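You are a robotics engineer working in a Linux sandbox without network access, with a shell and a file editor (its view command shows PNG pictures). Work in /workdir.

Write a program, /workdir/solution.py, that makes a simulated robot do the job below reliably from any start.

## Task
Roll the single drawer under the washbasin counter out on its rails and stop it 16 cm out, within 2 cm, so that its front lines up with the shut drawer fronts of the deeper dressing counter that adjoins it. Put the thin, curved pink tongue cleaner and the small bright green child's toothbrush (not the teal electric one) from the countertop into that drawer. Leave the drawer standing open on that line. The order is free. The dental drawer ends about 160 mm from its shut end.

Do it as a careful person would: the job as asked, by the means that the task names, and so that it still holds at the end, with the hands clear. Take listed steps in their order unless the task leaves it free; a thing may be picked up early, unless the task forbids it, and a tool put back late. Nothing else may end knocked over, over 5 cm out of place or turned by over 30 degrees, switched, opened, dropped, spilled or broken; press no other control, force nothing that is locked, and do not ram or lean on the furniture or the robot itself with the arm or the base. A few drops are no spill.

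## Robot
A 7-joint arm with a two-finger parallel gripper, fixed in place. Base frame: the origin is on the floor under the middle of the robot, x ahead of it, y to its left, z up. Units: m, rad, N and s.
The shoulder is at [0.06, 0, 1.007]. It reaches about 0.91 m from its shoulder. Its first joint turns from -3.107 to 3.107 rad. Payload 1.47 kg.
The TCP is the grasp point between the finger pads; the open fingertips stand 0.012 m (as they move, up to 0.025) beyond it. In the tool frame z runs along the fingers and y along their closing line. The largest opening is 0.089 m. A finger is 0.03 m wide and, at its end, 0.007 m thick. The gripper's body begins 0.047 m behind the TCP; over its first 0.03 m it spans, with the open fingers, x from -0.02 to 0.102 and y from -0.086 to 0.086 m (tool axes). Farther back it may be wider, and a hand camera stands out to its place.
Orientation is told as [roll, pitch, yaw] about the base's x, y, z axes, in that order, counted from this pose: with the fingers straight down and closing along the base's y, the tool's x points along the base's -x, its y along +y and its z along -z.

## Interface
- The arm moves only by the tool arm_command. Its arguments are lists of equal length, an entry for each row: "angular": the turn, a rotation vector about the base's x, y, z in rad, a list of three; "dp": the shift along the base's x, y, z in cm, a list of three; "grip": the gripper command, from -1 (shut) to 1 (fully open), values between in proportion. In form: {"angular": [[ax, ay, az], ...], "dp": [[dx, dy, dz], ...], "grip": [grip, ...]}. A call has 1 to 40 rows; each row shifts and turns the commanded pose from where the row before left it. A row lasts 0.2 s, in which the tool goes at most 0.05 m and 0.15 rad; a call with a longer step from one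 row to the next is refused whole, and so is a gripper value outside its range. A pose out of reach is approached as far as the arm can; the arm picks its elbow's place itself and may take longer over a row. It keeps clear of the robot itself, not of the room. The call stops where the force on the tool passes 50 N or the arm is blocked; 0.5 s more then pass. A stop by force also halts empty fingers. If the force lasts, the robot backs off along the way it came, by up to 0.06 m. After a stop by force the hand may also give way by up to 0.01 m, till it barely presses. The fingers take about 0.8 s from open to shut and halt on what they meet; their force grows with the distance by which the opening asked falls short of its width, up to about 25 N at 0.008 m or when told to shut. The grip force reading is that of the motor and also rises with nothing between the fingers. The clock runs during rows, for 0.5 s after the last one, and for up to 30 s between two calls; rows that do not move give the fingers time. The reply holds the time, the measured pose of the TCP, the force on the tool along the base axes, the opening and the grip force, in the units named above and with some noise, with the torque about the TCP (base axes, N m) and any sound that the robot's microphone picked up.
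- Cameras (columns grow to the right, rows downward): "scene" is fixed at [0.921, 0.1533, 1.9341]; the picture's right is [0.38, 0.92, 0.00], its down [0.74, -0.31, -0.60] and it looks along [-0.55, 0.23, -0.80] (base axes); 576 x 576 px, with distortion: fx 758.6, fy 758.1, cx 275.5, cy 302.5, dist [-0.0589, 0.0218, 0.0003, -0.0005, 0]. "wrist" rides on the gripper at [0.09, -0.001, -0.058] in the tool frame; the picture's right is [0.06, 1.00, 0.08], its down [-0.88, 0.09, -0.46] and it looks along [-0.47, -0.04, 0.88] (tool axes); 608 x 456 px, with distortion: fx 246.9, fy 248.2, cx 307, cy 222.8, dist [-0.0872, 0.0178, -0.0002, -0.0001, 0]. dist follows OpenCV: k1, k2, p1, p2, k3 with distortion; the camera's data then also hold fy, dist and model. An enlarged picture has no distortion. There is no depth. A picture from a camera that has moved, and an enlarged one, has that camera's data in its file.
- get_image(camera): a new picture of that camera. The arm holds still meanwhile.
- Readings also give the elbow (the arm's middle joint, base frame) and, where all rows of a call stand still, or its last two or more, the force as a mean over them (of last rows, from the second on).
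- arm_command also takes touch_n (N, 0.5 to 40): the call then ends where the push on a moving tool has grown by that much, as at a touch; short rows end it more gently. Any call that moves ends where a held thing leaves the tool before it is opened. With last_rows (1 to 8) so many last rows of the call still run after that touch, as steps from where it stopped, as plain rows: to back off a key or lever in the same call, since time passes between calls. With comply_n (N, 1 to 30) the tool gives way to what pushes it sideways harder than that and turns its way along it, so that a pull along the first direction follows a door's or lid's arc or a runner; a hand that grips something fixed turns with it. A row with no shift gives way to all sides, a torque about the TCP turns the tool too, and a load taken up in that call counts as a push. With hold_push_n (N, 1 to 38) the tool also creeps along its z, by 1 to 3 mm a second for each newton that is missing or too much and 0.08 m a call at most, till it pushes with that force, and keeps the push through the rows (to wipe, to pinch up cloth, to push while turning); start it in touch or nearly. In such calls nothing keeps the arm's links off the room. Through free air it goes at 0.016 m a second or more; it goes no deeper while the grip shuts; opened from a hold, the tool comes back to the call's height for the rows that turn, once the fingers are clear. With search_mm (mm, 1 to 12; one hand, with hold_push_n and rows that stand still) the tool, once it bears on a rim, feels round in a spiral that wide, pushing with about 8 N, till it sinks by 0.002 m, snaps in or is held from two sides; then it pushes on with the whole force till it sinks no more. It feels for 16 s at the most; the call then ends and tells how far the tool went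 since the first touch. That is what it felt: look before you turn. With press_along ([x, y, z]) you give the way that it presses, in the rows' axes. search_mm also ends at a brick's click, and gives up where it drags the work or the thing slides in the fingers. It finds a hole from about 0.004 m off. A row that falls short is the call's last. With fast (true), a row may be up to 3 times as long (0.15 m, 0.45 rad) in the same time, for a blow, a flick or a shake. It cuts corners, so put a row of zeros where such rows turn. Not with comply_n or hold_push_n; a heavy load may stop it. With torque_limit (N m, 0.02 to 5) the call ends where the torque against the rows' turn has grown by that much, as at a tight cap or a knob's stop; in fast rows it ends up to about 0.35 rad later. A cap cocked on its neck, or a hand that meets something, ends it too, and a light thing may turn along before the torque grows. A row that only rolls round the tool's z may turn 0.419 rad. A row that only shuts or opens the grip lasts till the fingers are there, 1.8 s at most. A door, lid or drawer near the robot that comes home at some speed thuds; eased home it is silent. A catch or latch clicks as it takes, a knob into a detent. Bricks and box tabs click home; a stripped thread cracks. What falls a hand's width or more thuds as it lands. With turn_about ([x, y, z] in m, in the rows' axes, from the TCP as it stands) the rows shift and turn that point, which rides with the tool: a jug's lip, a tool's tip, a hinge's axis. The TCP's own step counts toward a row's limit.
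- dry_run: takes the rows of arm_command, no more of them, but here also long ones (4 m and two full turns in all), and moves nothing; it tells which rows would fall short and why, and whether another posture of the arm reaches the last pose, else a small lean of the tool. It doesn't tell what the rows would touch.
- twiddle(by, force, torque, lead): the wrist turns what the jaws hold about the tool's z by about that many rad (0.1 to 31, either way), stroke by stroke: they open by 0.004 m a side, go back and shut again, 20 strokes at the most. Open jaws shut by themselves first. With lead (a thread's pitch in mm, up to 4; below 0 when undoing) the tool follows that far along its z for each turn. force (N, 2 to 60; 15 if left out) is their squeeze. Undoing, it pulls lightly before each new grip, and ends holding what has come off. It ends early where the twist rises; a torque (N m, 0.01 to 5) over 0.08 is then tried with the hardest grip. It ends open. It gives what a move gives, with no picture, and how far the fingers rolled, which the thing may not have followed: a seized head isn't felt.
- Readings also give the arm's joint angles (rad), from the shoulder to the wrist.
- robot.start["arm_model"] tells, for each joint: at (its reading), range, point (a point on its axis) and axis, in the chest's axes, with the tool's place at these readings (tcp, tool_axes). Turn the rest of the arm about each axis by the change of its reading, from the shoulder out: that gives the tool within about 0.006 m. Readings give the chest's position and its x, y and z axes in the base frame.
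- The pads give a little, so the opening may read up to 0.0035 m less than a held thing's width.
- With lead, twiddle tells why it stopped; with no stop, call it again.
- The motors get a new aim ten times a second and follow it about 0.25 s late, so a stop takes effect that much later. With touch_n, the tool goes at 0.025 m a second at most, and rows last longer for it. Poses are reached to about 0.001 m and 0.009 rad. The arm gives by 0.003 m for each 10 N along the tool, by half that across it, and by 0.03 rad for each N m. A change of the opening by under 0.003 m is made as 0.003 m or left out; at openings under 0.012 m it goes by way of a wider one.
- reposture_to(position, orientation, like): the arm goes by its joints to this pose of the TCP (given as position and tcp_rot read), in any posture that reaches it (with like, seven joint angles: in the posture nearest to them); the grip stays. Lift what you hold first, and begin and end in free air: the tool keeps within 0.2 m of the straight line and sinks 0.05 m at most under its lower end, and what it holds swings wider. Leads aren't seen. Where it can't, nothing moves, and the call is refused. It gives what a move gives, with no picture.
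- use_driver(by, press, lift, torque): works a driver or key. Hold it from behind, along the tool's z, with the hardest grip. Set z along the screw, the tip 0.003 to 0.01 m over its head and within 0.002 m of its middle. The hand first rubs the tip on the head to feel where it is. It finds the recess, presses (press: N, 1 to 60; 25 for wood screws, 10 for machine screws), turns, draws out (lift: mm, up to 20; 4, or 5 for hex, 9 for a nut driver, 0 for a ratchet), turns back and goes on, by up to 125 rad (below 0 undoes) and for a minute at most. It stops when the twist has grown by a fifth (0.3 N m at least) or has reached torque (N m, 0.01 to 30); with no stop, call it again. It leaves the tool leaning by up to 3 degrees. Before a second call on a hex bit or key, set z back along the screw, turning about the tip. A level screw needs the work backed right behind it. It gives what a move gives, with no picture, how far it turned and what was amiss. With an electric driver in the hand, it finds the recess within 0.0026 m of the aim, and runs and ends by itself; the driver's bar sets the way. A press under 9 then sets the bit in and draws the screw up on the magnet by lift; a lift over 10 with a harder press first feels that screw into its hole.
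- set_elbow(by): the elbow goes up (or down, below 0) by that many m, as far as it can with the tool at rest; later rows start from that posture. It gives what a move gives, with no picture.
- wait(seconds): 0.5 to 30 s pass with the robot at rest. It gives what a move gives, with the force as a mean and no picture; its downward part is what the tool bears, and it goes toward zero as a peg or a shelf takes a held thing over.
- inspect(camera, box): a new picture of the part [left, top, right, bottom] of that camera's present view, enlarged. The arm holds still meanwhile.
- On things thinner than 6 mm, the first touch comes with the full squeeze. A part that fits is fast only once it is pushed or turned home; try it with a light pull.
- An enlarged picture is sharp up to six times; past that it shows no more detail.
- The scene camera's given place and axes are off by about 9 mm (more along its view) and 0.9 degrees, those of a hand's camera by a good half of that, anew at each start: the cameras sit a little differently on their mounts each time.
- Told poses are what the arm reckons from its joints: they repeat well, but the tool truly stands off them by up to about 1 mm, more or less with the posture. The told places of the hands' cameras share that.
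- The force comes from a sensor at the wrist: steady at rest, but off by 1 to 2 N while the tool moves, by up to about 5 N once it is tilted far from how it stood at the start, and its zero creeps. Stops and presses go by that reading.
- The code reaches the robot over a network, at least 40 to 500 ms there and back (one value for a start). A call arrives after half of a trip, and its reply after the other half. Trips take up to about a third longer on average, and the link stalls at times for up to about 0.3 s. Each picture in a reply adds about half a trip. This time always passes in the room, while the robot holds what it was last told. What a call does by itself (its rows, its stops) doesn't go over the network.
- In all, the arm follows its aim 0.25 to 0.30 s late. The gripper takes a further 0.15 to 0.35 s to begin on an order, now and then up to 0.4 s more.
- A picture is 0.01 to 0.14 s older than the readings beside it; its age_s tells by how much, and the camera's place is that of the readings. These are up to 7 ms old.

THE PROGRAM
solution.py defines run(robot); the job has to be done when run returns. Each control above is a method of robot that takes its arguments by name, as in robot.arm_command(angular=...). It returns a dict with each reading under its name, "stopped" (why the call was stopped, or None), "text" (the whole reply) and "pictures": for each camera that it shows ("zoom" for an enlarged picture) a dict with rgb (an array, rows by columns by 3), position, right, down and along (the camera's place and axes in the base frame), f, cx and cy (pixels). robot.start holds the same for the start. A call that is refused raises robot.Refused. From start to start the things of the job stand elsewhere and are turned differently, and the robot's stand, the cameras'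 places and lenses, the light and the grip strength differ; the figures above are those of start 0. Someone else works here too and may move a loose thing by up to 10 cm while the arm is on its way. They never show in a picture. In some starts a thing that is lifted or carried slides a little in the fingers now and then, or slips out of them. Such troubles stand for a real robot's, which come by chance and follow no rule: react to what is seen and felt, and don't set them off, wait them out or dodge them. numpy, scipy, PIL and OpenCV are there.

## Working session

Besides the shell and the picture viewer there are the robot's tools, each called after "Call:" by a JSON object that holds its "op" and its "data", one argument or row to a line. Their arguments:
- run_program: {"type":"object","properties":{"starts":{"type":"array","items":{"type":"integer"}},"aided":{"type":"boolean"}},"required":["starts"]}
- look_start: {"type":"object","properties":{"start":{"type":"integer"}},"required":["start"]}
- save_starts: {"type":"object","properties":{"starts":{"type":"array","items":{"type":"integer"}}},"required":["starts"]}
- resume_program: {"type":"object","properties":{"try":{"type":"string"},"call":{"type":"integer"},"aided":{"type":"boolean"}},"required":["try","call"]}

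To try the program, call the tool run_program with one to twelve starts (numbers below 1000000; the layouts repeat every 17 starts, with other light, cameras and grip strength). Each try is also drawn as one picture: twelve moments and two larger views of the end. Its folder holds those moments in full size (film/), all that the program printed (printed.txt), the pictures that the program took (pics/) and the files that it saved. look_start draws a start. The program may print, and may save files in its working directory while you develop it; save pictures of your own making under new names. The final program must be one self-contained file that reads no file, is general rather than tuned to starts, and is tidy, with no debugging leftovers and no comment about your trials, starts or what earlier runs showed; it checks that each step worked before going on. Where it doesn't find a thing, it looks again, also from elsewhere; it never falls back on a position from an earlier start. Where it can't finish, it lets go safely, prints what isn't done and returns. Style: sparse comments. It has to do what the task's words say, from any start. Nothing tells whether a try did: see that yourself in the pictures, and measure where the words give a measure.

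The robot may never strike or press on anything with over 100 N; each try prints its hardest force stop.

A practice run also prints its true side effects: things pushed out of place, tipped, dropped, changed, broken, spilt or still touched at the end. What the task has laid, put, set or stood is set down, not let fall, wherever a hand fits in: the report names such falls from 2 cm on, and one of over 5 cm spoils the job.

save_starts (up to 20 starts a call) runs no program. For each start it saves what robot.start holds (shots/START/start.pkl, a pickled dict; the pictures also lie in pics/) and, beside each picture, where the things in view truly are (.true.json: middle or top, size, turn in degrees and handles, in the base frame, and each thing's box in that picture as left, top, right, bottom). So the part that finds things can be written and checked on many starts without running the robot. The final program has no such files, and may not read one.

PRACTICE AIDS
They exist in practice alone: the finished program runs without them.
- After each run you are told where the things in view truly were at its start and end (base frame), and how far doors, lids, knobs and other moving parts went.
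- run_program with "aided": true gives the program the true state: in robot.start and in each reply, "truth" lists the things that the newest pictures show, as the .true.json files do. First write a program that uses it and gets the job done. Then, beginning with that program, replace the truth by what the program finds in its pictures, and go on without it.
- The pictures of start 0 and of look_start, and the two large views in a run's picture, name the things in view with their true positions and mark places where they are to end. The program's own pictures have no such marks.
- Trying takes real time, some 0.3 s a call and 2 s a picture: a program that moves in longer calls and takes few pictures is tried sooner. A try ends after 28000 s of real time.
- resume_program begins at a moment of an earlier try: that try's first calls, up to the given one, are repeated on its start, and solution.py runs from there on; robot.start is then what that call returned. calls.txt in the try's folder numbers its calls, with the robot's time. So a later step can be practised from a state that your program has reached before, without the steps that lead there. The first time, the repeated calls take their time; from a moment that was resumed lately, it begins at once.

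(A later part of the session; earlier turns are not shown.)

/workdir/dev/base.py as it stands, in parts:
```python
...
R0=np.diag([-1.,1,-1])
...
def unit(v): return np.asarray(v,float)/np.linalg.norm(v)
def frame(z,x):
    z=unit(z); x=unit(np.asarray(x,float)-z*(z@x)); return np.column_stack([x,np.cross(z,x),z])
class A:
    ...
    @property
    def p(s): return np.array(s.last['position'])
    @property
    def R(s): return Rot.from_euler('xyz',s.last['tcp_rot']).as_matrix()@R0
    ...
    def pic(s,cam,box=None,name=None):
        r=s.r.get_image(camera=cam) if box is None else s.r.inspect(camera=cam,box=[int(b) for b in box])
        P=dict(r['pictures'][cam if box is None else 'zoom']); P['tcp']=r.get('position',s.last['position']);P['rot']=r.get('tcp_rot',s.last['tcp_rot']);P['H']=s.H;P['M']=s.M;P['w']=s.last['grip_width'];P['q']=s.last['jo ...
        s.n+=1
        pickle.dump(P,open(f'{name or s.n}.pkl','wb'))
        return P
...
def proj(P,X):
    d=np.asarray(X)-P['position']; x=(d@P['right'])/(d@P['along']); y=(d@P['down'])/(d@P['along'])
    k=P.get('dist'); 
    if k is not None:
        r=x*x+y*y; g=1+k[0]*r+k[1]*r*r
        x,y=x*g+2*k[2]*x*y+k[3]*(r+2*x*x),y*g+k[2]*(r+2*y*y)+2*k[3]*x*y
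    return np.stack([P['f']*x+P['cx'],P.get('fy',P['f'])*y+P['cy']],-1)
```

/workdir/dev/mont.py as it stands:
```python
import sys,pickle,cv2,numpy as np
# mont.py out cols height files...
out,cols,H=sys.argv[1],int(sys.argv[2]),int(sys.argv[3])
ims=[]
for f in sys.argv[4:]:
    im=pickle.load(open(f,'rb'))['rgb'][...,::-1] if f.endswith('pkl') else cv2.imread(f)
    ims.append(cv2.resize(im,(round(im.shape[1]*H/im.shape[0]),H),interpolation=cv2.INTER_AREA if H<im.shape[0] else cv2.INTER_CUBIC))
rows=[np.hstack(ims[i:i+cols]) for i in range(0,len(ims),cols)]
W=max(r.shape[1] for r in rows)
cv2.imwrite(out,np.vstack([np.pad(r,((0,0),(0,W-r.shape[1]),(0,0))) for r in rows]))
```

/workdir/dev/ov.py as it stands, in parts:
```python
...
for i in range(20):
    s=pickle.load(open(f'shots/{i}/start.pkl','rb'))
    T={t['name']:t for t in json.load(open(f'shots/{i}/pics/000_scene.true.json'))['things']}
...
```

```bash
cd /workdir/runs/004_start14; head -12 printed.txt | cut -c1-900; python3 ../../dev/mont.py ../../my/a.png 3 456 in0.pkl in1.pkl in2.pkl in3.pkl open.pkl h3.pkl; python3 -c "
import pickle,numpy as np
seen={}
for f in ['in0','in1','in2','in3','open','v0','v1','v2','v3','v4','v5']:
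    P=pickle.load(open(f+'.pkl','rb'));tr=P['truth']; tr=tr['things'] if isinstance(tr,dict) else tr
    for t in tr:
        c=t.get('centre',t.get('top')); k=(t['name'],tuple(np.round(c,2)))
        if k not in seen:
            seen[k]=1; print(t['name'],np.round(P['M'].T@(np.array(c)-P['H']),3),t.get('size'),t.get('foot_top_z'))
"
```

```text
go t=2.0 [-4.92e-02  3.00e-04  4.21e-01] err [0.0008 0.0003 0.001 ] 0.002  [1.171, 0.075, -0.278, 1.566, 0.023, 1.504, -2.25] F [-0.   0.2  0. ] 0.0889 0.0
{'stopped': None, 'text': 'every row is in reach', 'every row is in reach': '', 'truth': [{'name': 'dental drawer', 'centre': [0.42, 0.597, 0.66], 'handles': [[0.414, 0.39, 0.682]], 'moves': 'slides', 'axis': [-0.03, -1.0, 0.0], 'now': 0.0, 'shut_open': [0.0, 0.374]}, {'name': 'tongue cleaner', 'centre': [0.237, 0.582, 0.805], 'size': [0.014, 0.068, 0.12], 'yaw': -149.0, 'tilt': 96, 'foot_top_z': [0.786, 0.824]}, {'name': 'child toothbrush', 'centre': [0.468, 0.617, 0.882], 'size': [0.034, 0.021, 0.166], 'yaw': 16.0, 'tilt': 0, 'foot_top_z': [0.799, 0.965]}, {'name': 'rinsing cup', 'centre': [0.356, 0.608, 0.848], 'size': [0.076, 0.073, 0.099], 'yaw': 40.0, 'tilt': 0, 'foot_top_z': [0.799, 0.898]}, {'name': 'sponge', 'centre': [0.533, 0.512, 0.815], 'corners': [[0.495, 0.555, 0.817], [0.509, 0.461, 0.817], [0.57, 0.469, 0.817], [0.557, 0.564, 0.817]], 'top_z': 0.831}, {'name': 'toothbrus
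{'stopped': None, 'text': 'every row is in reach', 'every row is in reach': '', 'truth': [{'name': 'dental drawer', 'centre': [0.42, 0.597, 0.66], 'handles': [[0.414, 0.39, 0.682]], 'moves': 'slides', 'axis': [-0.03, -1.0, 0.0], 'now': 0.0, 'shut_open': [0.0, 0.374]}, {'name': 'tongue cleaner', 'centre': [0.237, 0.582, 0.805], 'size': [0.014, 0.068, 0.12], 'yaw': -149.0, 'tilt': 96, 'foot_top_z': [0.786, 0.824]}, {'name': 'child toothbrush', 'centre': [0.468, 0.617, 0.882], 'size': [0.034, 0.021, 0.166], 'yaw': 16.0, 'tilt': 0, 'foot_top_z': [0.799, 0.965]}, {'name': 'rinsing cup', 'centre': [0.356, 0.608, 0.848], 'size': [0.076, 0.073, 0.099], 'yaw': 40.0, 'tilt': 0, 'foot_top_z': [0.799, 0.898]}, {'name': 'sponge', 'centre': [0.533, 0.512, 0.815], 'corners': [[0.495, 0.555, 0.817], [0.509, 0.461, 0.817], [0.57, 0.469, 0.817], [0.557, 0.564, 0.817]], 'top_z': 0.831}, {'name': 'toothbrus
go t=5.6 [-2.000e-04  1.008e-01  4.192e-01] err [-0.0002  0.0008 -0.0008] 0.004  [1.222, 0.312, -0.431, 1.351, 0.314, 1.316, -0.77] F [ 0.4 -0.1  0. ] 0.0889 0.0
go t=8.0 [-0.3003  0.1195  0.45  ] err [-0.0003 -0.0004 -0.    ] 0.005  [1.527, -0.12, -0.072, 1.815, 0.017, 1.1, -0.093] F [0.4 0.1 0. ] 0.0889 0.1
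go t=9.8 [-0.4502  0.0993  0.4504] err [-0.0002 -0.0006  0.0004] 0.006  [1.703, -0.079, 0.154, 1.745, -0.26, 1.246, 0.899] F [ 0.2 -0.2  0. ] 0.0889 0.0
go t=12.5 [-0.1     0.2     0.4505] err [-0.     -0.      0.0005] 0.006  [1.356, 0.504, -0.164, 0.976, -0.19, 1.45, 0.897] F [-0.2 -0.3  0.1] 0.0889 0.1
go t=16.3 [0.0825 0.1077 0.4217] err [-0.0173  0.0082  0.0017] 0.162  [0.688, 0.895, 0.115, 0.367, 0.255, 1.787, -1.255] F [ 0.3  0.3 -0.1] 0.0889 0.1
go t=18.9 [ 0.05   -0.0507  0.3006] err [ 0.     -0.0007  0.0006] 0.001  [0.274, -0.031, 0.195, 2.244, 1.164, 0.826, -1.866] F [0.9 0.1 0.5] 0.0889 0.0
go t=21.4 [ 0.0006 -0.0986  0.1508] err [0.0006 0.0014 0.0008] 0.004  [0.311, 0.066, 0.225, 2.592, 2.121, 0.616, -2.646] F [ 0.6 -0.2  0.3] 0.0889 0.1
go t=23.5 [-0.131  -0.0873  0.1496] err [ 0.0687 -0.0093 -0.0004] 0.177  [-0.11, -0.55, 1.363, 2.855, 3.067, 0.461, -2.429] F [ 0.3 -0.5  0.1] 0.0889 0.1
go t=26.4 [-0.0014 -0.1009  0.1   ] err [-0.0014 -0.0008  0.    ] 0.005  [-1.662, -0.656, 2.018, 2.485, 1.915, 1.367, -2.569] F [0.7 0.2 0.4] 0.0889 0.1
dental drawer [-0.     0.048 -0.022] None None
tongue cleaner [-0.183  0.187  0.123] [0.014, 0.068, 0.12] [0.786, 0.824]
child toothbrush [0.047 0.229 0.2  ] [0.034, 0.021, 0.166] [0.799, 0.965]
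toothpaste tube [ 0.023 -0.001 -0.037] [0.046, 0.175, 0.031] [0.629, 0.661]
sponge [0.115 0.126 0.133] None None
toothbrush [-0.022 -0.001 -0.043] [0.012, 0.184, 0.018] [0.63, 0.647]
whitening paste tube [ 0.083  0.002 -0.038] [0.044, 0.156, 0.028] [0.629, 0.658]
toothbrush [-0.056 -0.001 -0.043] [0.012, 0.184, 0.018] [0.63, 0.647]
toothbrush [-0.089 -0.001 -0.043] [0.012, 0.184, 0.018] [0.63, 0.647]
denture cream tube [ 0.144 -0.023 -0.038] [0.045, 0.12, 0.03] [0.628, 0.66]
toothbrush [-0.122 -0.001 -0.043] [0.012, 0.184, 0.018] [0.63, 0.647]
toothbrush [-0.156 -0.001 -0.043] [0.012, 0.184, 0.018] [0.63, 0.647]
rinsing cup [-0.065  0.216  0.166] [0.076, 0.073, 0.099] [0.799, 0.898]
measuring jug [0.324 0.162 0.177] [0.142, 0.095, 0.12] [0.799, 0.919]
toothbrush head [-0.145  0.326  0.301] [0.014, 0.014, 0.076] [0.945, 1.021]
electric toothbrush [-0.145  0.326  0.19 ] [0.029, 0.029, 0.146] [0.799, 0.945]
dental drawer inside [-0.     0.108 -0.052] [0.346, 0.416] None
third floss lid [-0.143  0.118 -0.013] None None
dental floss box [-0.143  0.118 -0.035] [0.041, 0.015, 0.033] [0.63, 0.663]
fourth floss lid [-0.071  0.117 -0.013] None None
dental floss box [-0.071  0.117 -0.035] [0.041, 0.015, 0.033] [0.63, 0.663]
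fifth floss lid [ 0.003  0.117 -0.013] None None
dental drawer [-0.     0.207 -0.022] None None
teal toothbrush button [-0.144  0.313  0.233] None None
mouthwash cap [0.136 0.376 0.295] [0.037, 0.037, 0.022] [0.966, 0.988]
mouthwash bottle [0.136 0.376 0.21 ] [0.072, 0.072, 0.186] [0.799, 0.985]
distilled water cap [0.165 0.486 0.315] [0.037, 0.037, 0.022] [0.986, 1.008]
green hand soap pump [-0.295  0.459  0.307] None None
hand soap pump bottle [-0.292  0.471  0.2  ] [0.072, 0.072, 0.166] [0.799, 0.965]
basin cold tap [-0.474  0.41   0.164] None None
drain lift rod [-0.558  0.418  0.193] None None
outlet test button [-0.164  0.568  0.418] None None
outlet reset button [-0.164  0.568  0.396] None None
toothbrush charger [-0.074  0.436  0.131] [0.06, 0.069, 0.028] [0.799, 0.827]
toothbrush charger plug [0.056 0.564 0.337] [0.032, 0.036, 0.043] [1.001, 1.037]
facial steamer nozzle [0.366 0.351 0.291] [0.096, 0.114, 0.096] [0.924, 1.021]
facial steamer switch [0.358 0.286 0.148] None None
distilled water bottle [0.165 0.486 0.22 ] [0.08, 0.08, 0.206] [0.799, 1.005]
```

View /workdir/my/a.png

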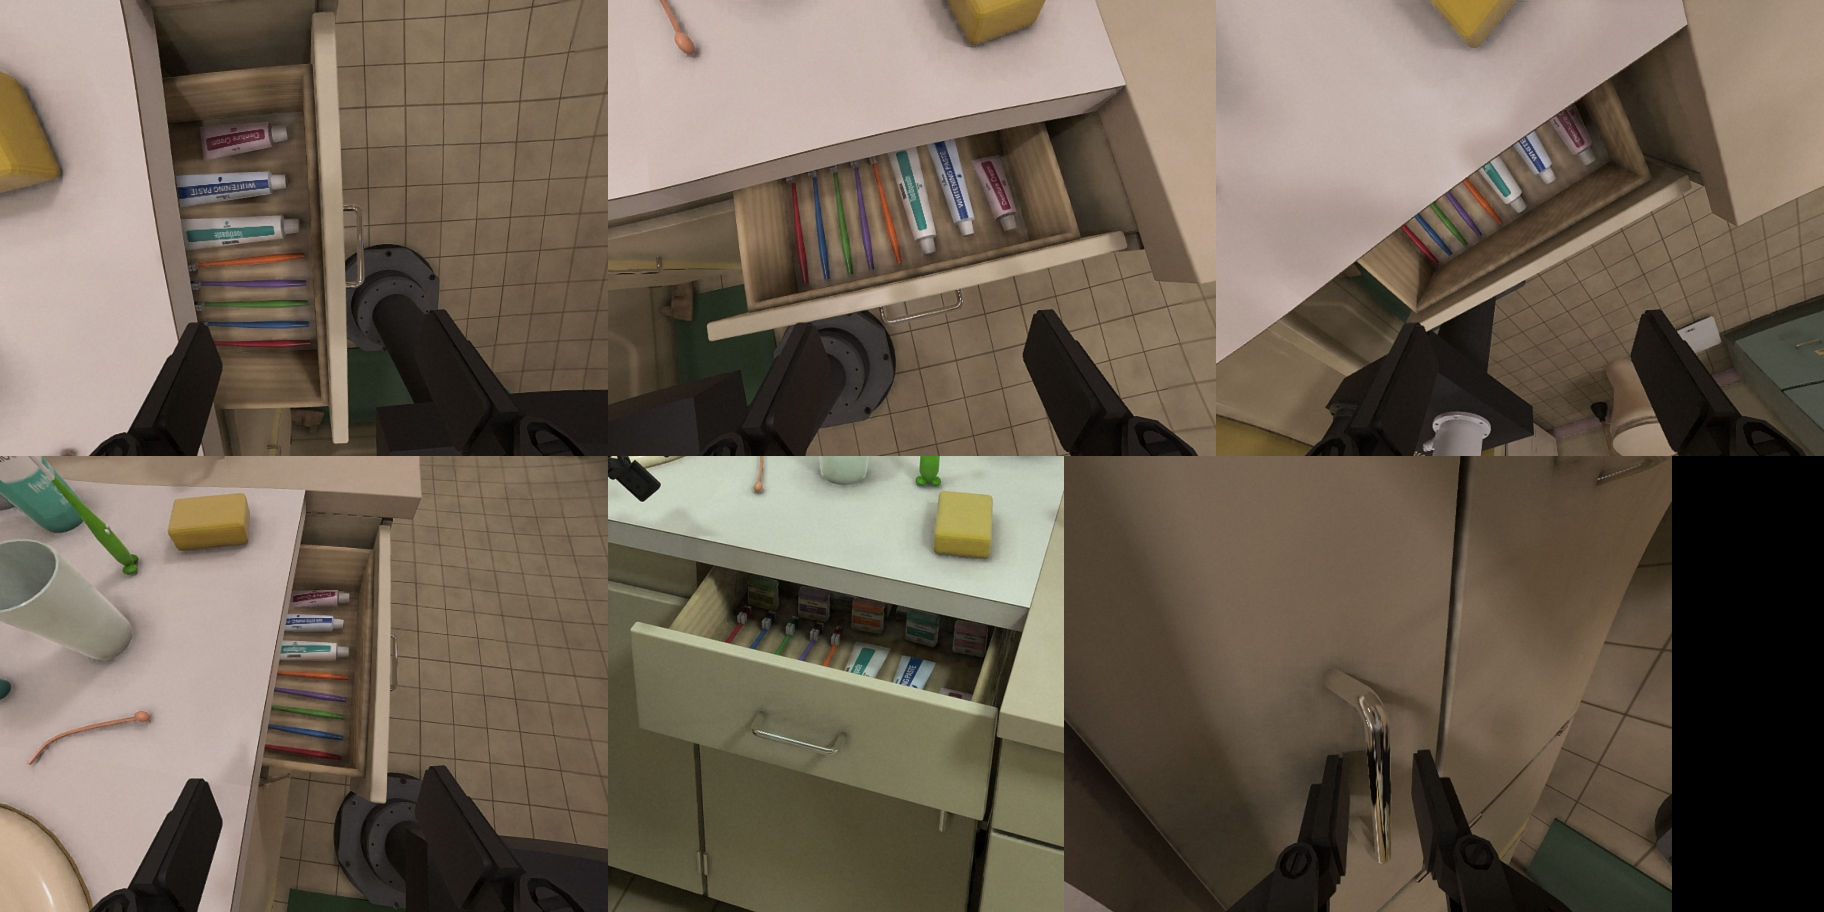

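```bash
cd /workdir && cat > dev/ortho.py <<'E'
import sys; sys.path.insert(0,'dev')
from base import *
import cv2
def ortho(P,z,u0=-1.0,u1=.5,n0=-.5,n1=.65,res=.002):
    u,n=np.meshgrid(np.arange(u0,u1,res),np.arange(n1,n0,-res))
    X=P['H']+np.stack([u,n,0*u+z],-1)@P['M'].T
    px=proj(P,X).astype(np.float32); d=(X-P['position']); bad=(d@P['along'])<0.45*np.linalg.norm(d,axis=-1); px[bad]=-9
    im=cv2.remap(P['rgb'][...,::-1].copy(),px[...,0],px[...,1],cv2.INTER_LINEAR)
    for a in np.arange(np.ceil(u0*10)/10,u1,.1):
        cv2.putText(im,'%.1f'%a,(int((a-u0)/res),10),0,.35,(0,255,255))
        for b in np.arange(np.ceil(n0*10)/10,n1,.1):
            cv2.drawMarker(im,(int(round((a-u0)/res)),int(round((n1-b)/res))),(255,0,0),0,6)
            cv2.putText(im,'%.1f'%b,(0,int((n1-b)/res)),0,.35,(0,255,255))
    return im
if __name__=='__main__':
    L=lambda f:pickle.load(open('runs/004_start14/'+f+'.pkl','rb'))
    cv2.imwrite('my/a.png',np.hstack([ortho(L('v2'),.117,u1=.1,n0=-.2,res=.0015),ortho(L('v0'),.117,u0=-.6,n0=-.2,res=.0015)]))
    for i in range(20):
        s=pickle.load(open(f'shots/{i}/start.pkl','rb'));P=s['pictures']['wrist'];R=Rot.from_euler('xyz',s['tcp_rot']).as_matrix()@R0
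        print(i,np.round(R.T@(P['position']-s['position']),3),np.round(R.T@P['along'],2),P['f'],P['rgb'].shape[:2],P['dist'][:2],P['model'],s['pictures']['scene']['model'])
E
python3 dev/ortho.py
```

```text
0 [ 0.09  -0.    -0.059] [-0.47 -0.04  0.88] 246.9 (456, 608) [-0.0872  0.0178] radial radial
1 [ 0.094  0.006 -0.062] [-0.52  0.06  0.85] 236.2 (456, 608) [-0.1026  0.0458] radial radial
2 [ 0.088 -0.006 -0.063] [-0.51  0.    0.86] 316.3 (456, 608) [-0.1124  0.0207] radial radial
3 [ 0.094  0.001 -0.064] [-0.56  0.04  0.83] 264.5 (456, 608) [-0.0873  0.0401] radial radial
4 [ 0.09   0.006 -0.063] [-0.54  0.    0.84] 333.0 (456, 608) [-0.1064  0.0129] radial radial
5 [ 0.084 -0.004 -0.061] [-0.59  0.07  0.81] 292.5 (456, 608) [-0.1259  0.0172] radial radial
6 [ 0.091  0.005 -0.059] [-0.48 -0.01  0.87] 284.5 (456, 608) [-0.1234  0.0345] radial radial
7 [ 0.091  0.005 -0.064] [-0.55  0.07  0.83] 306.7 (456, 608) [-0.1086  0.0149] radial radial
8 [ 0.091  0.006 -0.06 ] [-0.52  0.03  0.85] 259.4 (456, 608) [-0.0585  0.0085] radial radial
9 [ 0.086  0.006 -0.063] [-0.51  0.06  0.86] 298.5 (456, 608) [-0.1094  0.0227] radial radial
10 [ 0.084  0.003 -0.06 ] [-0.55 -0.02  0.83] 269.0 (456, 608) [-0.0702  0.0205] radial radial
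11 [ 0.088 -0.003 -0.063] [-0.58 -0.05  0.81] 302.1 (456, 608) [-0.1025  0.0251] radial radial
12 [ 0.091  0.004 -0.059] [-0.53 -0.06  0.84] 307.8 (456, 608) [-0.0588 -0.0034] radial radial
13 [ 0.095 -0.001 -0.063] [-0.55 -0.01  0.84] 248.9 (456, 608) [-0.1298  0.0442] radial radial
14 [ 0.089  0.006 -0.06 ] [-0.47 -0.02  0.88] 239.8 (456, 608) [-0.0973  0.0319] radial radial
15 [ 0.089 -0.002 -0.06 ] [-0.48 -0.01  0.88] 294.2 (456, 608) [-0.075   0.0128] radial radial
16 [ 0.085  0.007 -0.057] [-0.54  0.06  0.84] 236.5 (456, 608) [-0.1158  0.036 ] radial radial
17 [ 0.096  0.004 -0.065] [-0.52 -0.05  0.85] 272.3 (456, 608) [-0.0783  0.0093] radial radial
18 [ 0.088 -0.    -0.065] [-0.47  0.04  0.88] 226.1 (456, 608) [-0.0716  0.0294] radial radial
19 [ 0.092 -0.002 -0.06 ] [-0.45 -0.07  0.89] 240.9 (456, 608) [-0.07    0.0132] radial radial
```

View /workdir/my/a.png

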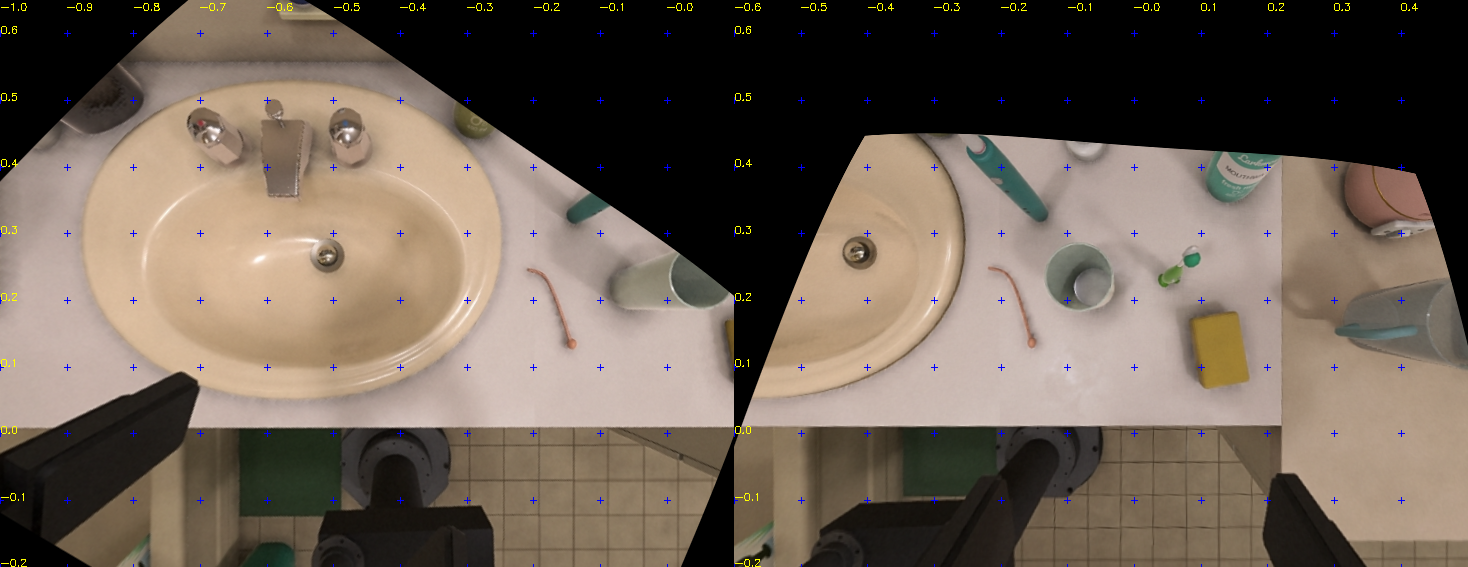

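```bash
cd /workdir && cat > dev/tri.py <<'E'
import sys; sys.path.insert(0,'dev')
from base import *
import cv2
L=lambda f:pickle.load(open('runs/004_start14/'+f+'.pkl','rb'))
def ray(P,px):
    K=np.array([[P['f'],0,P['cx']],[0,P.get('fy',P['f']),P['cy']],[0,0,1]])
    x,y=cv2.undistortPoints(np.array([[px]],float),K,P.get('dist'))[0,0]
    return unit(P['along']+x*P['right']+y*P['down'])
def tri(obs):
    A=np.zeros((3,3));b=np.zeros(3)
    for P,px in obs:
        d=ray(P,px);Q=np.eye(3)-np.outer(d,d);A+=Q;b+=Q@P['position']
    X=np.linalg.solve(A,b);return np.round(P['M'].T@(X-P['H']),4),[round(np.linalg.norm(proj(P,X)-px),1) for P,px in obs]
a,b,c,d=[L('in%d'%i) for i in range(4)]
print('lf',*tri([(a,(348,442)),(b,(105,340)),(d,(386,345))]))
print('lb',*tri([(a,(335,442)),(b,(99,324)),(d,(372,345))]))
print('rf',*tri([(a,(334,13)),(b,(518,246)),(c,(474,187))]))
print('box r',*tri([(a,(306,70)),(b,(460,232)),(c,(424,177))]))
print('box l',*tri([(a,(323,404)),(b,(149,306)),(c,(203,305))]))
print('corner',*tri([(b,(517,86)),(c,(470,25)),(d,(306,34))]))
print('corner low',*tri([(b,(494,109)),(d,(304,56))]))
# platform corners from scene pictures at z=0.74
for i,pts in [(1,[(180,366),(86,332),(68,473)]),(6,[(170,254),(60,357)]),(3,[(175,345),(95,306)]),(0,[(152,384)]),(16,[(408,352),(520,298)])]:
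    P=pickle.load(open(f'shots/{i}/start.pkl','rb'))['pictures']['scene']
    for px in pts:
        r=ray(P,px);print(i,np.round(P['position']+r*(0.74-P['position'][2])/r[2],3))
E
python3 dev/tri.py
```

```text
lf [-0.2041 -0.1334  0.0763] [np.float64(2.8), np.float64(5.9), np.float64(2.2)]
lb [-0.2061 -0.1181  0.076 ] [np.float64(2.4), np.float64(5.3), np.float64(2.2)]
rf [ 0.2147 -0.1318  0.0708] [np.float64(6.7), np.float64(4.6), np.float64(1.4)]
box r [ 0.1824 -0.1061  0.0411] [np.float64(6.3), np.float64(4.2), np.float64(1.9)]
box l [-0.1756 -0.1073  0.0431] [np.float64(7.4), np.float64(2.6), np.float64(3.8)]
corner [0.2203 0.0077 0.1187] [np.float64(2.4), np.float64(3.1), np.float64(2.2)]
corner low [0.2326 0.0121 0.0777] [np.float64(3.5), np.float64(1.9)]
1 [0.176 0.211 0.74 ]
1 [-0.068  0.216  0.74 ]
1 [ 0.173 -0.118  0.74 ]
6 [0.155 0.199 0.74 ]
6 [ 0.151 -0.138  0.74 ]
3 [0.162 0.2   0.74 ]
3 [-0.106  0.111  0.74 ]
0 [0.184 0.215 0.74 ]
16 [0.15  0.222 0.74 ]
16 [ 0.162 -0.065  0.74 ]
```

Call:
{"op": "save_starts", "data": {
  "starts": [20,21,22,23,24,25,26,27,28,29,30,31,32,33,34,35,36,37,38,39]
}}

```text
shots/20: start.pkl, pics/000_scene.true.json, pics/000_wrist.true.json
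shots/21: start.pkl, pics/000_scene.true.json, pics/000_wrist.true.json
shots/22: start.pkl, pics/000_scene.true.json, pics/000_wrist.true.json
shots/23: start.pkl, pics/000_scene.true.json, pics/000_wrist.true.json
shots/24: start.pkl, pics/000_scene.true.json, pics/000_wrist.true.json
shots/25: start.pkl, pics/000_scene.true.json, pics/000_wrist.true.json
shots/26: start.pkl, pics/000_scene.true.json, pics/000_wrist.true.json
shots/27: start.pkl, pics/000_scene.true.json, pics/000_wrist.true.json
shots/28: start.pkl, pics/000_scene.true.json, pics/000_wrist.true.json
shots/29: start.pkl, pics/000_scene.true.json, pics/000_wrist.true.json
shots/30: start.pkl, pics/000_scene.true.json, pics/000_wrist.true.json
shots/31: start.pkl, pics/000_scene.true.json, pics/000_wrist.true.json
shots/32: start.pkl, pics/000_scene.true.json, pics/000_wrist.true.json
shots/33: start.pkl, pics/000_scene.true.json, pics/000_wrist.true.json
shots/34: start.pkl, pics/000_scene.true.json, pics/000_wrist.true.json
shots/35: start.pkl, pics/000_scene.true.json, pics/000_wrist.true.json
shots/36: start.pkl, pics/000_scene.true.json, pics/000_wrist.true.json
shots/37: start.pkl, pics/000_scene.true.json, pics/000_wrist.true.json
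shots/38: start.pkl, pics/000_scene.true.json, pics/000_wrist.true.json
shots/39: start.pkl, pics/000_scene.true.json, pics/000_wrist.true.json
```

Call:
{"op": "save_starts", "data": {
  "starts": [40,41,42,43,44,45,46,47,48,49,50,51,52,53,54,55,56,57,58,59]
}}

```text
shots/40: start.pkl, pics/000_scene.true.json, pics/000_wrist.true.json
shots/41: start.pkl, pics/000_scene.true.json, pics/000_wrist.true.json
shots/42: start.pkl, pics/000_scene.true.json, pics/000_wrist.true.json
shots/43: start.pkl, pics/000_scene.true.json, pics/000_wrist.true.json
shots/44: start.pkl, pics/000_scene.true.json, pics/000_wrist.true.json
shots/45: start.pkl, pics/000_scene.true.json, pics/000_wrist.true.json
shots/46: start.pkl, pics/000_scene.true.json, pics/000_wrist.true.json
shots/47: start.pkl, pics/000_scene.true.json, pics/000_wrist.true.json
shots/48: start.pkl, pics/000_scene.true.json, pics/000_wrist.true.json
shots/49: start.pkl, pics/000_scene.true.json, pics/000_wrist.true.json
shots/50: start.pkl, pics/000_scene.true.json, pics/000_wrist.true.json
shots/51: start.pkl, pics/000_scene.true.json, pics/000_wrist.true.json
shots/52: start.pkl, pics/000_scene.true.json, pics/000_wrist.true.json
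shots/53: start.pkl, pics/000_scene.true.json, pics/000_wrist.true.json
shots/54: start.pkl, pics/000_scene.true.json, pics/000_wrist.true.json
shots/55: start.pkl, pics/000_scene.true.json, pics/000_wrist.true.json
shots/56: start.pkl, pics/000_scene.true.json, pics/000_wrist.true.json
shots/57: start.pkl, pics/000_scene.true.json, pics/000_wrist.true.json
shots/58: start.pkl, pics/000_scene.true.json, pics/000_wrist.true.json
shots/59: start.pkl, pics/000_scene.true.json, pics/000_wrist.true.json
```

```bash
cd /workdir && mkdir -p src && cat > src/a_geom.py <<'E'
"""Open the washbasin drawer, lay the tongue cleaner and the child's toothbrush in it, leave it 16 cm out.

Room frame: the origin is on the countertop's front edge above the drawer's middle;
x runs to the right along that edge, y into the counter, z up.
"""
import cv2
import numpy as np
from scipy import ndimage
from scipy.optimize import least_squares
from scipy.spatial.transform import Rotation

X, Y, Z = np.eye(3)
TOOL_DOWN = np.diag([-1.0, 1.0, -1.0])
SHOULDER = np.array([0.06, 0.0, 1.007])
FULL_OPENING = 0.089

# Furniture measures, room frame, drawer shut.
COUNTER_HEIGHT = 0.80
COUNTER_LEFT, COUNTER_RIGHT, COUNTER_DEPTH, COUNTER_THICK = -1.0, 0.220, 0.546, 0.036
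DRESSING_FRONT = -0.170
BASIN_CENTRE, BASIN_RADII = np.array([-0.560, 0.276]), np.array([0.308, 0.232])
HANDLE, HANDLE_HALF = np.array([0.0, -0.009, -0.117]), 0.048
PANEL_HALF, PANEL_FRONT, PANEL_BACK, PANEL_TOP, PANEL_BOTTOM = 0.210, 0.021, 0.038, -0.043, -0.190
TRAY_HALF, TRAY_FRONT, TRAY_TOP, TRAY_FLOOR = 0.173, 0.050, -0.075, -0.169


def unit(v):
    v = np.asarray(v, float)
    return v / np.maximum(np.linalg.norm(v, axis=-1, keepdims=True), 1e-12)


def turn(rotvec):
    return Rotation.from_rotvec(rotvec).as_matrix()


def rotvec(matrix):
    return Rotation.from_matrix(matrix).as_rotvec()


def heading(angle):
    return np.array([np.cos(angle), np.sin(angle), 0.0])


def bearing(v):
    return np.arctan2(v[1], v[0])


def wrap(angle):
    return (angle + np.pi) % (2 * np.pi) - np.pi


def tool_axes(along, camera_side):
    z = unit(along)
    x = unit(camera_side - z * (z @ camera_side))
    return np.column_stack([x, np.cross(z, x), z])


def segment(a, b, step=0.012):
    """Points along a line, and its direction at each."""
    a, b = np.array(a, float), np.array(b, float)
    n = max(2, int(np.linalg.norm(b - a) / step))
    return a + np.outer((np.arange(n) + 0.5) / n, b - a), np.tile(unit(b - a), (n, 1))


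def joined(curves):
    return tuple(np.vstack(part) for part in zip(*curves))


def sample(image, pixels, outside=0.0):
    """Bilinear values of an image at (..., 2) pixels."""
    if image.ndim == 3:
        return np.stack([sample(image[..., c], pixels, outside) for c in range(image.shape[2])], -1)
    return ndimage.map_coordinates(image, [pixels[..., 1], pixels[..., 0]], np.float32, order=1, cval=outside)


class Calibration:
    """The room's place in the base frame (x, y, z, yaw) and each camera's mounting error (turn, shift)."""

    def __init__(self, values=None):
        self.values = np.zeros(16) if values is None else values

    @property
    def origin(self):
        return self.values[:3]

    @property
    def axes(self):
        return turn(Z * self.values[3])

    def mount(self, camera):
        return self.values[4:10] if camera == "wrist" else self.values[10:]

    def to_room(self, point):
        return (np.asarray(point) - self.origin) @ self.axes


class View:
    """A picture with its camera, placed in the room frame."""

    def __init__(self, picture, camera, calibration):
        self.picture, self.camera = picture, camera
        self.rgb = np.asarray(picture["rgb"], np.float32)
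        self.size = np.array(self.rgb.shape[1::-1])
        self.focal = np.array([picture["f"], picture.get("fy", picture["f"])], float)
        self.centre = np.array([picture["cx"], picture["cy"]], float)
        self.dist = np.zeros(5) if picture.get("dist") is None else np.asarray(picture["dist"], float)
        self.clear = np.ones(self.rgb.shape[:2], np.float32)
        self.place(calibration)

    def place(self, calibration):
        told = np.column_stack([self.picture[k] for k in ("right", "down", "along")])
        mount = calibration.mount(self.camera)
        self.axes = calibration.axes.T @ told @ turn(mount[:3])
        self.eye = calibration.to_room(self.picture["position"] + told @ mount[3:])

    def project(self, points):
        local = (np.asarray(points) - self.eye) @ self.axes
        depth = np.maximum(local[..., 2], 1e-4)
        x, y = local[..., 0] / depth, local[..., 1] / depth
        k1, k2, p1, p2, k3 = self.dist
        r2 = np.minimum(x * x + y * y, 4.0)
        gain = 1 + r2 * (k1 + r2 * (k2 + r2 * k3)) + 2 * (p1 * np.clip(y, -2, 2) + p2 * np.clip(x, -2, 2))
        return np.stack([x * gain + p2 * r2, y * gain + p1 * r2], -1) * self.focal + self.centre

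    def rays(self, pixels):
        flat = ((np.asarray(pixels, float) - self.centre) / self.focal).reshape(-1, 1, 2)
        flat = cv2.undistortPointsIter(flat, np.eye(3), self.dist, None, None, (cv2.TERM_CRITERIA_COUNT, 30, 0))
        return unit(np.column_stack([flat[:, 0], np.ones(len(flat))]) @ self.axes.T)

    def sees(self, points, margin=2):
        pixels = self.project(points)
        inside = np.all((pixels >= margin) & (pixels <= self.size - 1 - margin), -1)
        return inside & (sample(self.clear, pixels) > 0.99)
E
cat > src/b_room.py <<'E'


def counter_outline():
    """Straight borders of the pale countertop, which lies to the left of each direction."""
    corner, back = (COUNTER_RIGHT, 0, 0), (COUNTER_RIGHT, COUNTER_DEPTH, 0)
    return joined([segment((COUNTER_LEFT, 0, 0), corner), segment(corner, back)])


def basin_outline():
    angle = np.linspace(0, -2 * np.pi, 140, endpoint=False)
    ring = np.column_stack([BASIN_CENTRE + BASIN_RADII * np.column_stack([np.cos(angle), np.sin(angle)]), 0 * angle])
    return ring, unit(np.roll(ring, -1, 0) - np.roll(ring, 1, 0))


def dressing_outline():
    corner = (COUNTER_RIGHT, DRESSING_FRONT, 0)
    return joined([segment((COUNTER_RIGHT, -0.01, 0), corner), segment(corner, (0.7, DRESSING_FRONT, 0))])


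def guess_rooms(views):
    """Likely places of the room (x, y, z, yaw), best first, from views that are still in the base frame."""
    cell = 0.01
    points, tangents = joined([counter_outline(), basin_outline(), basin_outline(), dressing_outline()])
    low = points[:, :2].min(0) - 2 * cell
    index = np.round((points[:, :2] - low) / cell).astype(int)
    template = np.zeros((*(index.max(0)[::-1] + 3), 2), np.float32)
    np.add.at(template, (index[:, 1], index[:, 0]), np.cross(Z, tangents)[:, :2])

    fine, reach = cell / 2, 1.6
    axis = np.arange(-reach, reach, fine)
    plane = np.stack([*np.meshgrid(axis, axis), np.full((len(axis),) * 2, COUNTER_HEIGHT)], -1)
    field = np.zeros((len(axis), len(axis), 2), np.float32)
    for view in views:
        blue = np.log(cv2.GaussianBlur(view.rgb[..., 2], (0, 0), 1.0) + 20)
        slope = np.stack(np.gradient(sample(blue, view.project(plane)))[::-1], -1)
        slope *= ndimage.binary_erosion(view.sees(plane), iterations=2)[..., None]
        field += slope / (np.linalg.norm(slope, axis=-1, keepdims=True) + 0.04)
    field = cv2.GaussianBlur(field, (0, 0), 1.3)

    nearest = np.array([-0.8, 0.2])
    span = np.array([1.6, 0.6]) + cell * np.array(template.shape[1::-1])
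    grid = np.stack(np.meshgrid(*(np.arange(0, s, cell) for s in span)), -1) + nearest + low
    found = []
    for yaw in np.radians(np.arange(0, 360, 1.5)):
        spin = turn(Z * yaw)[:2, :2]
        where = ((grid @ spin.T + reach) / fine).astype(np.float32)
        local = cv2.remap(field, where[..., 0], where[..., 1], cv2.INTER_LINEAR) @ spin.astype(np.float32)
        _, score, _, at = cv2.minMaxLoc(cv2.matchTemplate(local, template, cv2.TM_CCORR))
        found.append([score, *(spin @ (nearest + cell * np.array(at))), COUNTER_HEIGHT, yaw])
    found = np.array(found)
    peaks = found[found[:, 0] == ndimage.maximum_filter1d(found[:, 0], 11, mode="wrap")]
    return peaks[np.argsort(-peaks[:, 0])][:3]
E
cat > dev/common.py <<'E'
import pickle,json,glob,sys,os,time,numpy as np,cv2
np.set_printoptions(precision=4,suppress=True,linewidth=200)
def load_src(g):
    exec(compile(''.join(open(f).read() for f in sorted(glob.glob('/workdir/src/*.py'))),'sol','exec'),g)
def true_room(things):
    T={t['name']:t for t in things}
    d=T['dental drawer'];n=-np.array(d['axis']);n=n/np.linalg.norm(n);h=np.array(d['handles'][0])+n*d['now']
    yaw=np.arctan2(n[1],n[0])-np.pi/2
    ref={'drain lift rod':(-.5585,.4175),'basin cold tap':(-.4745,.408),'green hand soap pump':(-.2955,.4585),'outlet test button':(-.164,.568)}
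    es=[]
    for k,v in ref.items():
        if k in T:
            q=np.array(T[k]['centre'])-h; es.append((np.arctan2(q[1],q[0])-np.arctan2(v[1],v[0])-yaw+np.pi)%(2*np.pi)-np.pi)
    if es: yaw+=np.mean(es)
    n=np.array([-np.sin(yaw),np.cos(yaw),0])
    z=T['child toothbrush']['foot_top_z'][0] if 'child toothbrush' in T else h[2]+.1175
    o=h+n*.009; o[2]=(z+h[2]+.1175)/2
    return np.r_[o,yaw]
def shot(i):
    s=pickle.load(open(f'/workdir/shots/{i}/start.pkl','rb'))
    th=json.load(open(f'/workdir/shots/{i}/pics/000_scene.true.json'))['things']
    return s,th
def layout_things(i):
    T={}
    for j in range(i%17,60,17):
        for t in shot(j)[1]: T[t['name']]=t
    return list(T.values())
E
cat > dev/t_coarse.py <<'E'
from common import *
load_src(globals())
for i in range(60):
    s,th=shot(i);tr=true_room(layout_things(i));t=time.time()
    g=guess_rooms([View(s['pictures']['scene'],'scene',Calibration())])
    e=g[0,1:]-tr;e[3]=np.degrees(wrap(e[3]))
    now=[t_['now'] for t_ in th if t_['name']=='dental drawer']
    print(i,'%d/%d'%(g[0,0],g[1,0]),'%d %d mm %.1f'%(e[0]*1e3,e[1]*1e3,e[3]),now[0],end=' | ' if i%4<3 else '\n')
print(time.time()-t)
E
python3 dev/t_coarse.py
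```

```text
0 131/70 -7 -1 mm -0.4 0.0 | 1 92/87 3 -21 mm -1.1 0.0 | 2 107/58 8 -35 mm 1.9 0.0 | 3 129/87 15 -38 mm 1.2 0.0
4 87/78 -18 -14 mm 0.8 0.0 | 5 80/56 12 -2 mm -0.0 0.0 | 6 93/64 -11 -17 mm 0.1 0.0 | 7 91/62 10 -14 mm 0.5 0.0
8 73/71 -481 -271 mm -1.9 0.0 | 9 121/74 -22 7 mm 0.5 0.0 | 10 99/86 -9 11 mm 0.6 0.0 | 11 96/88 12 -75 mm 2.0 0.0
12 90/62 14 -29 mm -0.2 0.0 | 13 94/59 0 23 mm 0.8 0.0 | 14 93/80 -526 282 mm -56.8 0.0 | 15 97/66 16 -13 mm 1.3 0.0
16 84/60 -26 1 mm -0.0 0.0 | 17 133/77 -7 -1 mm -0.4 0.0 | 18 87/51 19 -16 mm 0.4 0.0 | 19 104/83 -123 139 mm -1.1 0.0
20 104/80 -31 -14 mm -0.3 0.0 | 21 128/57 11 -13 mm 0.8 0.0 | 22 117/62 1 16 mm -0.0 0.0 | 23 109/61 10 -12 mm 0.1 0.0
24 103/97 -789 209 mm -28.0 0.0 | 25 132/71 7 5 mm 1.1 0.0 | 26 110/82 7 -22 mm 0.5 0.0 | 27 116/52 -9 1 mm 0.6 0.0
28 91/59 -3 10 mm 0.5 0.0 | 29 127/68 15 -17 mm 1.3 0.0 | 30 111/79 9 11 mm -0.7 0.0 | 31 139/78 -13 20 mm 0.2 0.0
32 128/80 17 -24 mm -0.2 0.0 | 33 89/55 -4 11 mm 1.5 0.0 | 34 90/65 40 -21 mm 1.1 0.0 | 35 119/90 -8 -2 mm 0.4 0.0
36 93/78 -9 -64 mm -1.1 0.0 | 37 144/81 -38 16 mm -0.3 0.0 | 38 103/68 -5 -13 mm -0.7 0.0 | 39 95/67 3 16 mm 1.5 0.0
40 103/72 -9 -3 mm 0.1 0.0 | 41 97/86 -5 7 mm -1.0 0.0 | 42 121/57 -2 -14 mm 1.1 0.0 | 43 86/66 7 17 mm 0.5 0.0
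44 99/89 -634 249 mm -6.9 0.0 | 45 135/55 -9 18 mm 0.5 0.0 | 46 115/80 6 24 mm 2.8 0.0 | 47 98/79 2 -28 mm 2.3 0.0
48 115/62 6 20 mm 0.2 0.0 | 49 73/67 21 -15 mm -1.7 0.0 | 50 77/69 -19 -16 mm 1.5 0.0 | 51 101/73 20 -31 mm 1.1 0.0
52 113/72 13 10 mm 1.9 0.0 | 53 110/68 6 -50 mm 0.4 0.0 | 54 84/78 -466 330 mm -57.3 0.0 | 55 119/88 4 -22 mm -0.7 0.0
56 108/81 23 18 mm 1.5 0.0 | 57 122/64 -6 -9 mm 1.6 0.0 | 58 143/71 -27 0 mm 0.5 0.0 | 59 108/101 10 4 mm -0.4 0.0
0.75856614112854
```

```bash
cd /workdir && python3 - <<'E'
s=open('src/b_room.py').read()
i=s.index('def guess_rooms')
s=s[:i]+'''def guess_rooms(views):
    """Likely places of the room as rows (score, x, y, z, yaw), best first, from views still in the base frame."""
    cell, reach, ways = 0.005, 1.8, 36
    axis = np.arange(-reach, reach, cell)
    plane = np.stack([*np.meshgrid(axis, axis), np.full((len(axis),) * 2, COUNTER_HEIGHT)], -1)
    layers = np.zeros((ways + 1, len(axis) // 2, len(axis) // 2), np.float32)
    for view in views:
        logs = np.log(cv2.GaussianBlur(view.rgb, (0, 0), 1.0) + 20)
        pale = sample(logs[..., 2] - KK * logs[..., :2].mean(-1), view.project(plane))
        seen = ndimage.binary_erosion(view.sees(plane), iterations=4)
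        gy, gx = np.gradient(cv2.GaussianBlur(pale, (0, 0), 0.8))
        strength = np.hypot(gx, gy)
        strength, way = seen * strength ** 2 / (strength ** 2 + SS ** 2), np.arctan2(gy, gx)
        for k in range(ways):
            edge = (strength * np.exp(-(wrap(way - 2 * np.pi * k / ways) / 0.25) ** 2)).astype(np.float32)
            edge = cv2.GaussianBlur(cv2.dilate(edge, np.ones((3, 3))), (0, 0), 0.8)
            layers[k] += ((edge - cv2.blur(edge, (21, 21))) * seen)[::2, ::2]
        dim, bright = np.percentile(pale[seen], [50, 93])
        layers[ways] += (np.clip((pale - dim) / (bright - dim) * 2 - 1, -1, 1) * seen)[::2, ::2]

    points, tangents = joined([counter_outline(), basin_outline(), dressing_outline()])
    top = np.stack(np.meshgrid(np.linspace(-0.23, 0.19, 7), np.linspace(0.03, 0.35, 6), [0.0]), -1).reshape(-1, 3)
    weights = np.r_[np.ones(len(points)), np.full(len(top), WW)].astype(np.float32)
    stands = np.stack(np.meshgrid(np.arange(-0.7, 0.8, 0.012), np.arange(0.25, 0.72, 0.01)), -1).reshape(-1, 2)
    side, found = layers.shape[1], []
    for yaw in np.radians(np.arange(0, 360, 1.5)):
        spin = turn(Z * yaw)[:2, :2]
        layer = np.round((bearing(tangents.T) + np.pi / 2 + yaw) * ways / (2 * np.pi)) % ways
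        cells = np.round(np.vstack([points, top])[:, :2] @ spin.T / (2 * cell)) @ [1, side]
        cells += np.r_[layer, np.full(len(top), ways)] * side * side
        origins = np.round((stands @ spin.T + reach) / (2 * cell)) @ [1, side]
        scores = weights @ layers.take(cells.astype(int)[:, None] + origins.astype(int), mode="clip")
        found.append([scores.max(), *(spin @ stands[scores.argmax()]), COUNTER_HEIGHT, yaw])
    found = np.array(found)
    peaks = found[found[:, 0] == ndimage.maximum_filter1d(found[:, 0], 11, mode="wrap")]
    return peaks[np.argsort(-peaks[:, 0])][:3]
'''
open('src/b_room.py','w').write(s)
E
cat > dev/t_coarse.py <<'E'
from common import *
load_src(globals())
KK,SS,WW,both=map(float,sys.argv[1:5])
R=[];E=[]
for i in range(60):
    s,th=shot(i);tr=true_room(layout_things(i));t=time.time()
    g=guess_rooms([View(s['pictures'][c],c,Calibration()) for c in ['scene','wrist'][:1+int(both)]])
    e=g[0,1:]-tr;e[3]=np.degrees(wrap(e[3]));R.append(g[1,0]/g[0,0]);E.append([np.hypot(*e[:2]),abs(e[3]),g[0,0]])
E=np.array(E);o=np.argsort(R)[::-1][:5]
print(sys.argv[1:],'bad',np.where(E[:,0]>.08)[0],'max',E.max(0),'minscore',E[:,2].min(),'ratios',o,np.array(R)[o],np.mean(R),time.time()-t)
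E
export OMP_NUM_THREADS=1; (python3 dev/t_coarse.py 0.6 0.008 0.6 0; python3 dev/t_coarse.py 0.0 0.02 0.6 0 ) & python3 dev/t_coarse.py 0.8 0.006 0.6 0;python3 dev/t_coarse.py 0.6 0.008 0.6 1; wait
```

```text
['0.8', '0.006', '0.6', '0'] bad [11] max [  0.0915   2.0399 150.4949] minscore 65.87825012207031 ratios [54 11 50 40 30] [0.6553 0.5926 0.553  0.527  0.5194] 0.3864650191655892 0.96309494972229
['0.6', '0.008', '0.6', '0'] bad [] max [  0.0555   2.4601 141.9624] minscore 63.377254486083984 ratios [54 11 53 50 30] [0.6664 0.5941 0.5748 0.5528 0.5415] 0.3971485546702096 0.9482173919677734
['0.0', '0.02', '0.6', '0'] bad [] max [  0.0676   2.4601 128.035 ] minscore 61.45326232910156 ratios [11  4  7 54  8] [0.6181 0.5981 0.5972 0.5895 0.5865] 0.38967283991694185 0.901219367980957
['0.6', '0.008', '0.6', '1'] bad [] max [  0.0482   2.7162 221.8299] minscore 115.4523696899414 ratios [24 44 11 53 12] [0.4866 0.4827 0.4768 0.4693 0.4619] 0.36782472160825364 1.0643954277038574
```

```bash
cd /workdir && sed -i 's/KK \*/0.6 */; s/SS \*\* 2/0.008 ** 2/; s/len(top), WW)/len(top), 0.6)/' src/b_room.py && python3 - <<'E'
import pickle,numpy as np,sys
sys.path.insert(0,'dev')
from base import *
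import cv2
ims=[]
for f,ax in(('side_open',0),('front_open',1),('front_half',1),('front_shut',1)):
    P=pickle.load(open(f'runs/003_start14/{f}.pkl','rb'));R=Rot.from_euler('xyz',P['rot']).as_matrix()@R0
    a,z=np.meshgrid(np.arange(-.13,.13,.0005),np.arange(-.2,.08,.0005))
    px=proj(P,np.array(P['tcp'])+a[...,None]*R[:,ax]+z[...,None]*R[:,2]).astype(np.float32)
    im=cv2.remap(P['rgb'],px[...,0],px[...,1],cv2.INTER_LINEAR,borderValue=(200,200,200));dark=(im.max(-1)<52)&(np.ptp(im,axis=-1)<10)
    print(f,P['w'])
    if ax==1:
        n,lab,st,_=cv2.connectedComponentsWithStats(dark.astype(np.uint8))
        for s in st[1:]:
            if s[4]>800: print('   a %.4f..%.4f z %.4f..%.4f'%(a[0,s[0]],a[0,s[0]+s[2]-1],z[s[1],0],z[s[1]+s[3]-1,0]))
E
```

```text
side_open 0.0889
front_open 0.0889
   a -0.0430..-0.0100 z -0.1075..-0.0705
   a -0.1110..-0.0635 z -0.0800..0.0235
   a 0.0130..0.0600 z -0.0770..0.0230
front_half 0.0356
   a -0.0430..-0.0100 z -0.1070..-0.0700
   a -0.0925..-0.0435 z -0.0650..0.0365
   a -0.0065..0.0420 z -0.0620..0.0360
front_shut 0.0
   a -0.0430..-0.0100 z -0.1070..-0.0700
   a -0.0760..0.0260 z -0.0410..0.0360
```

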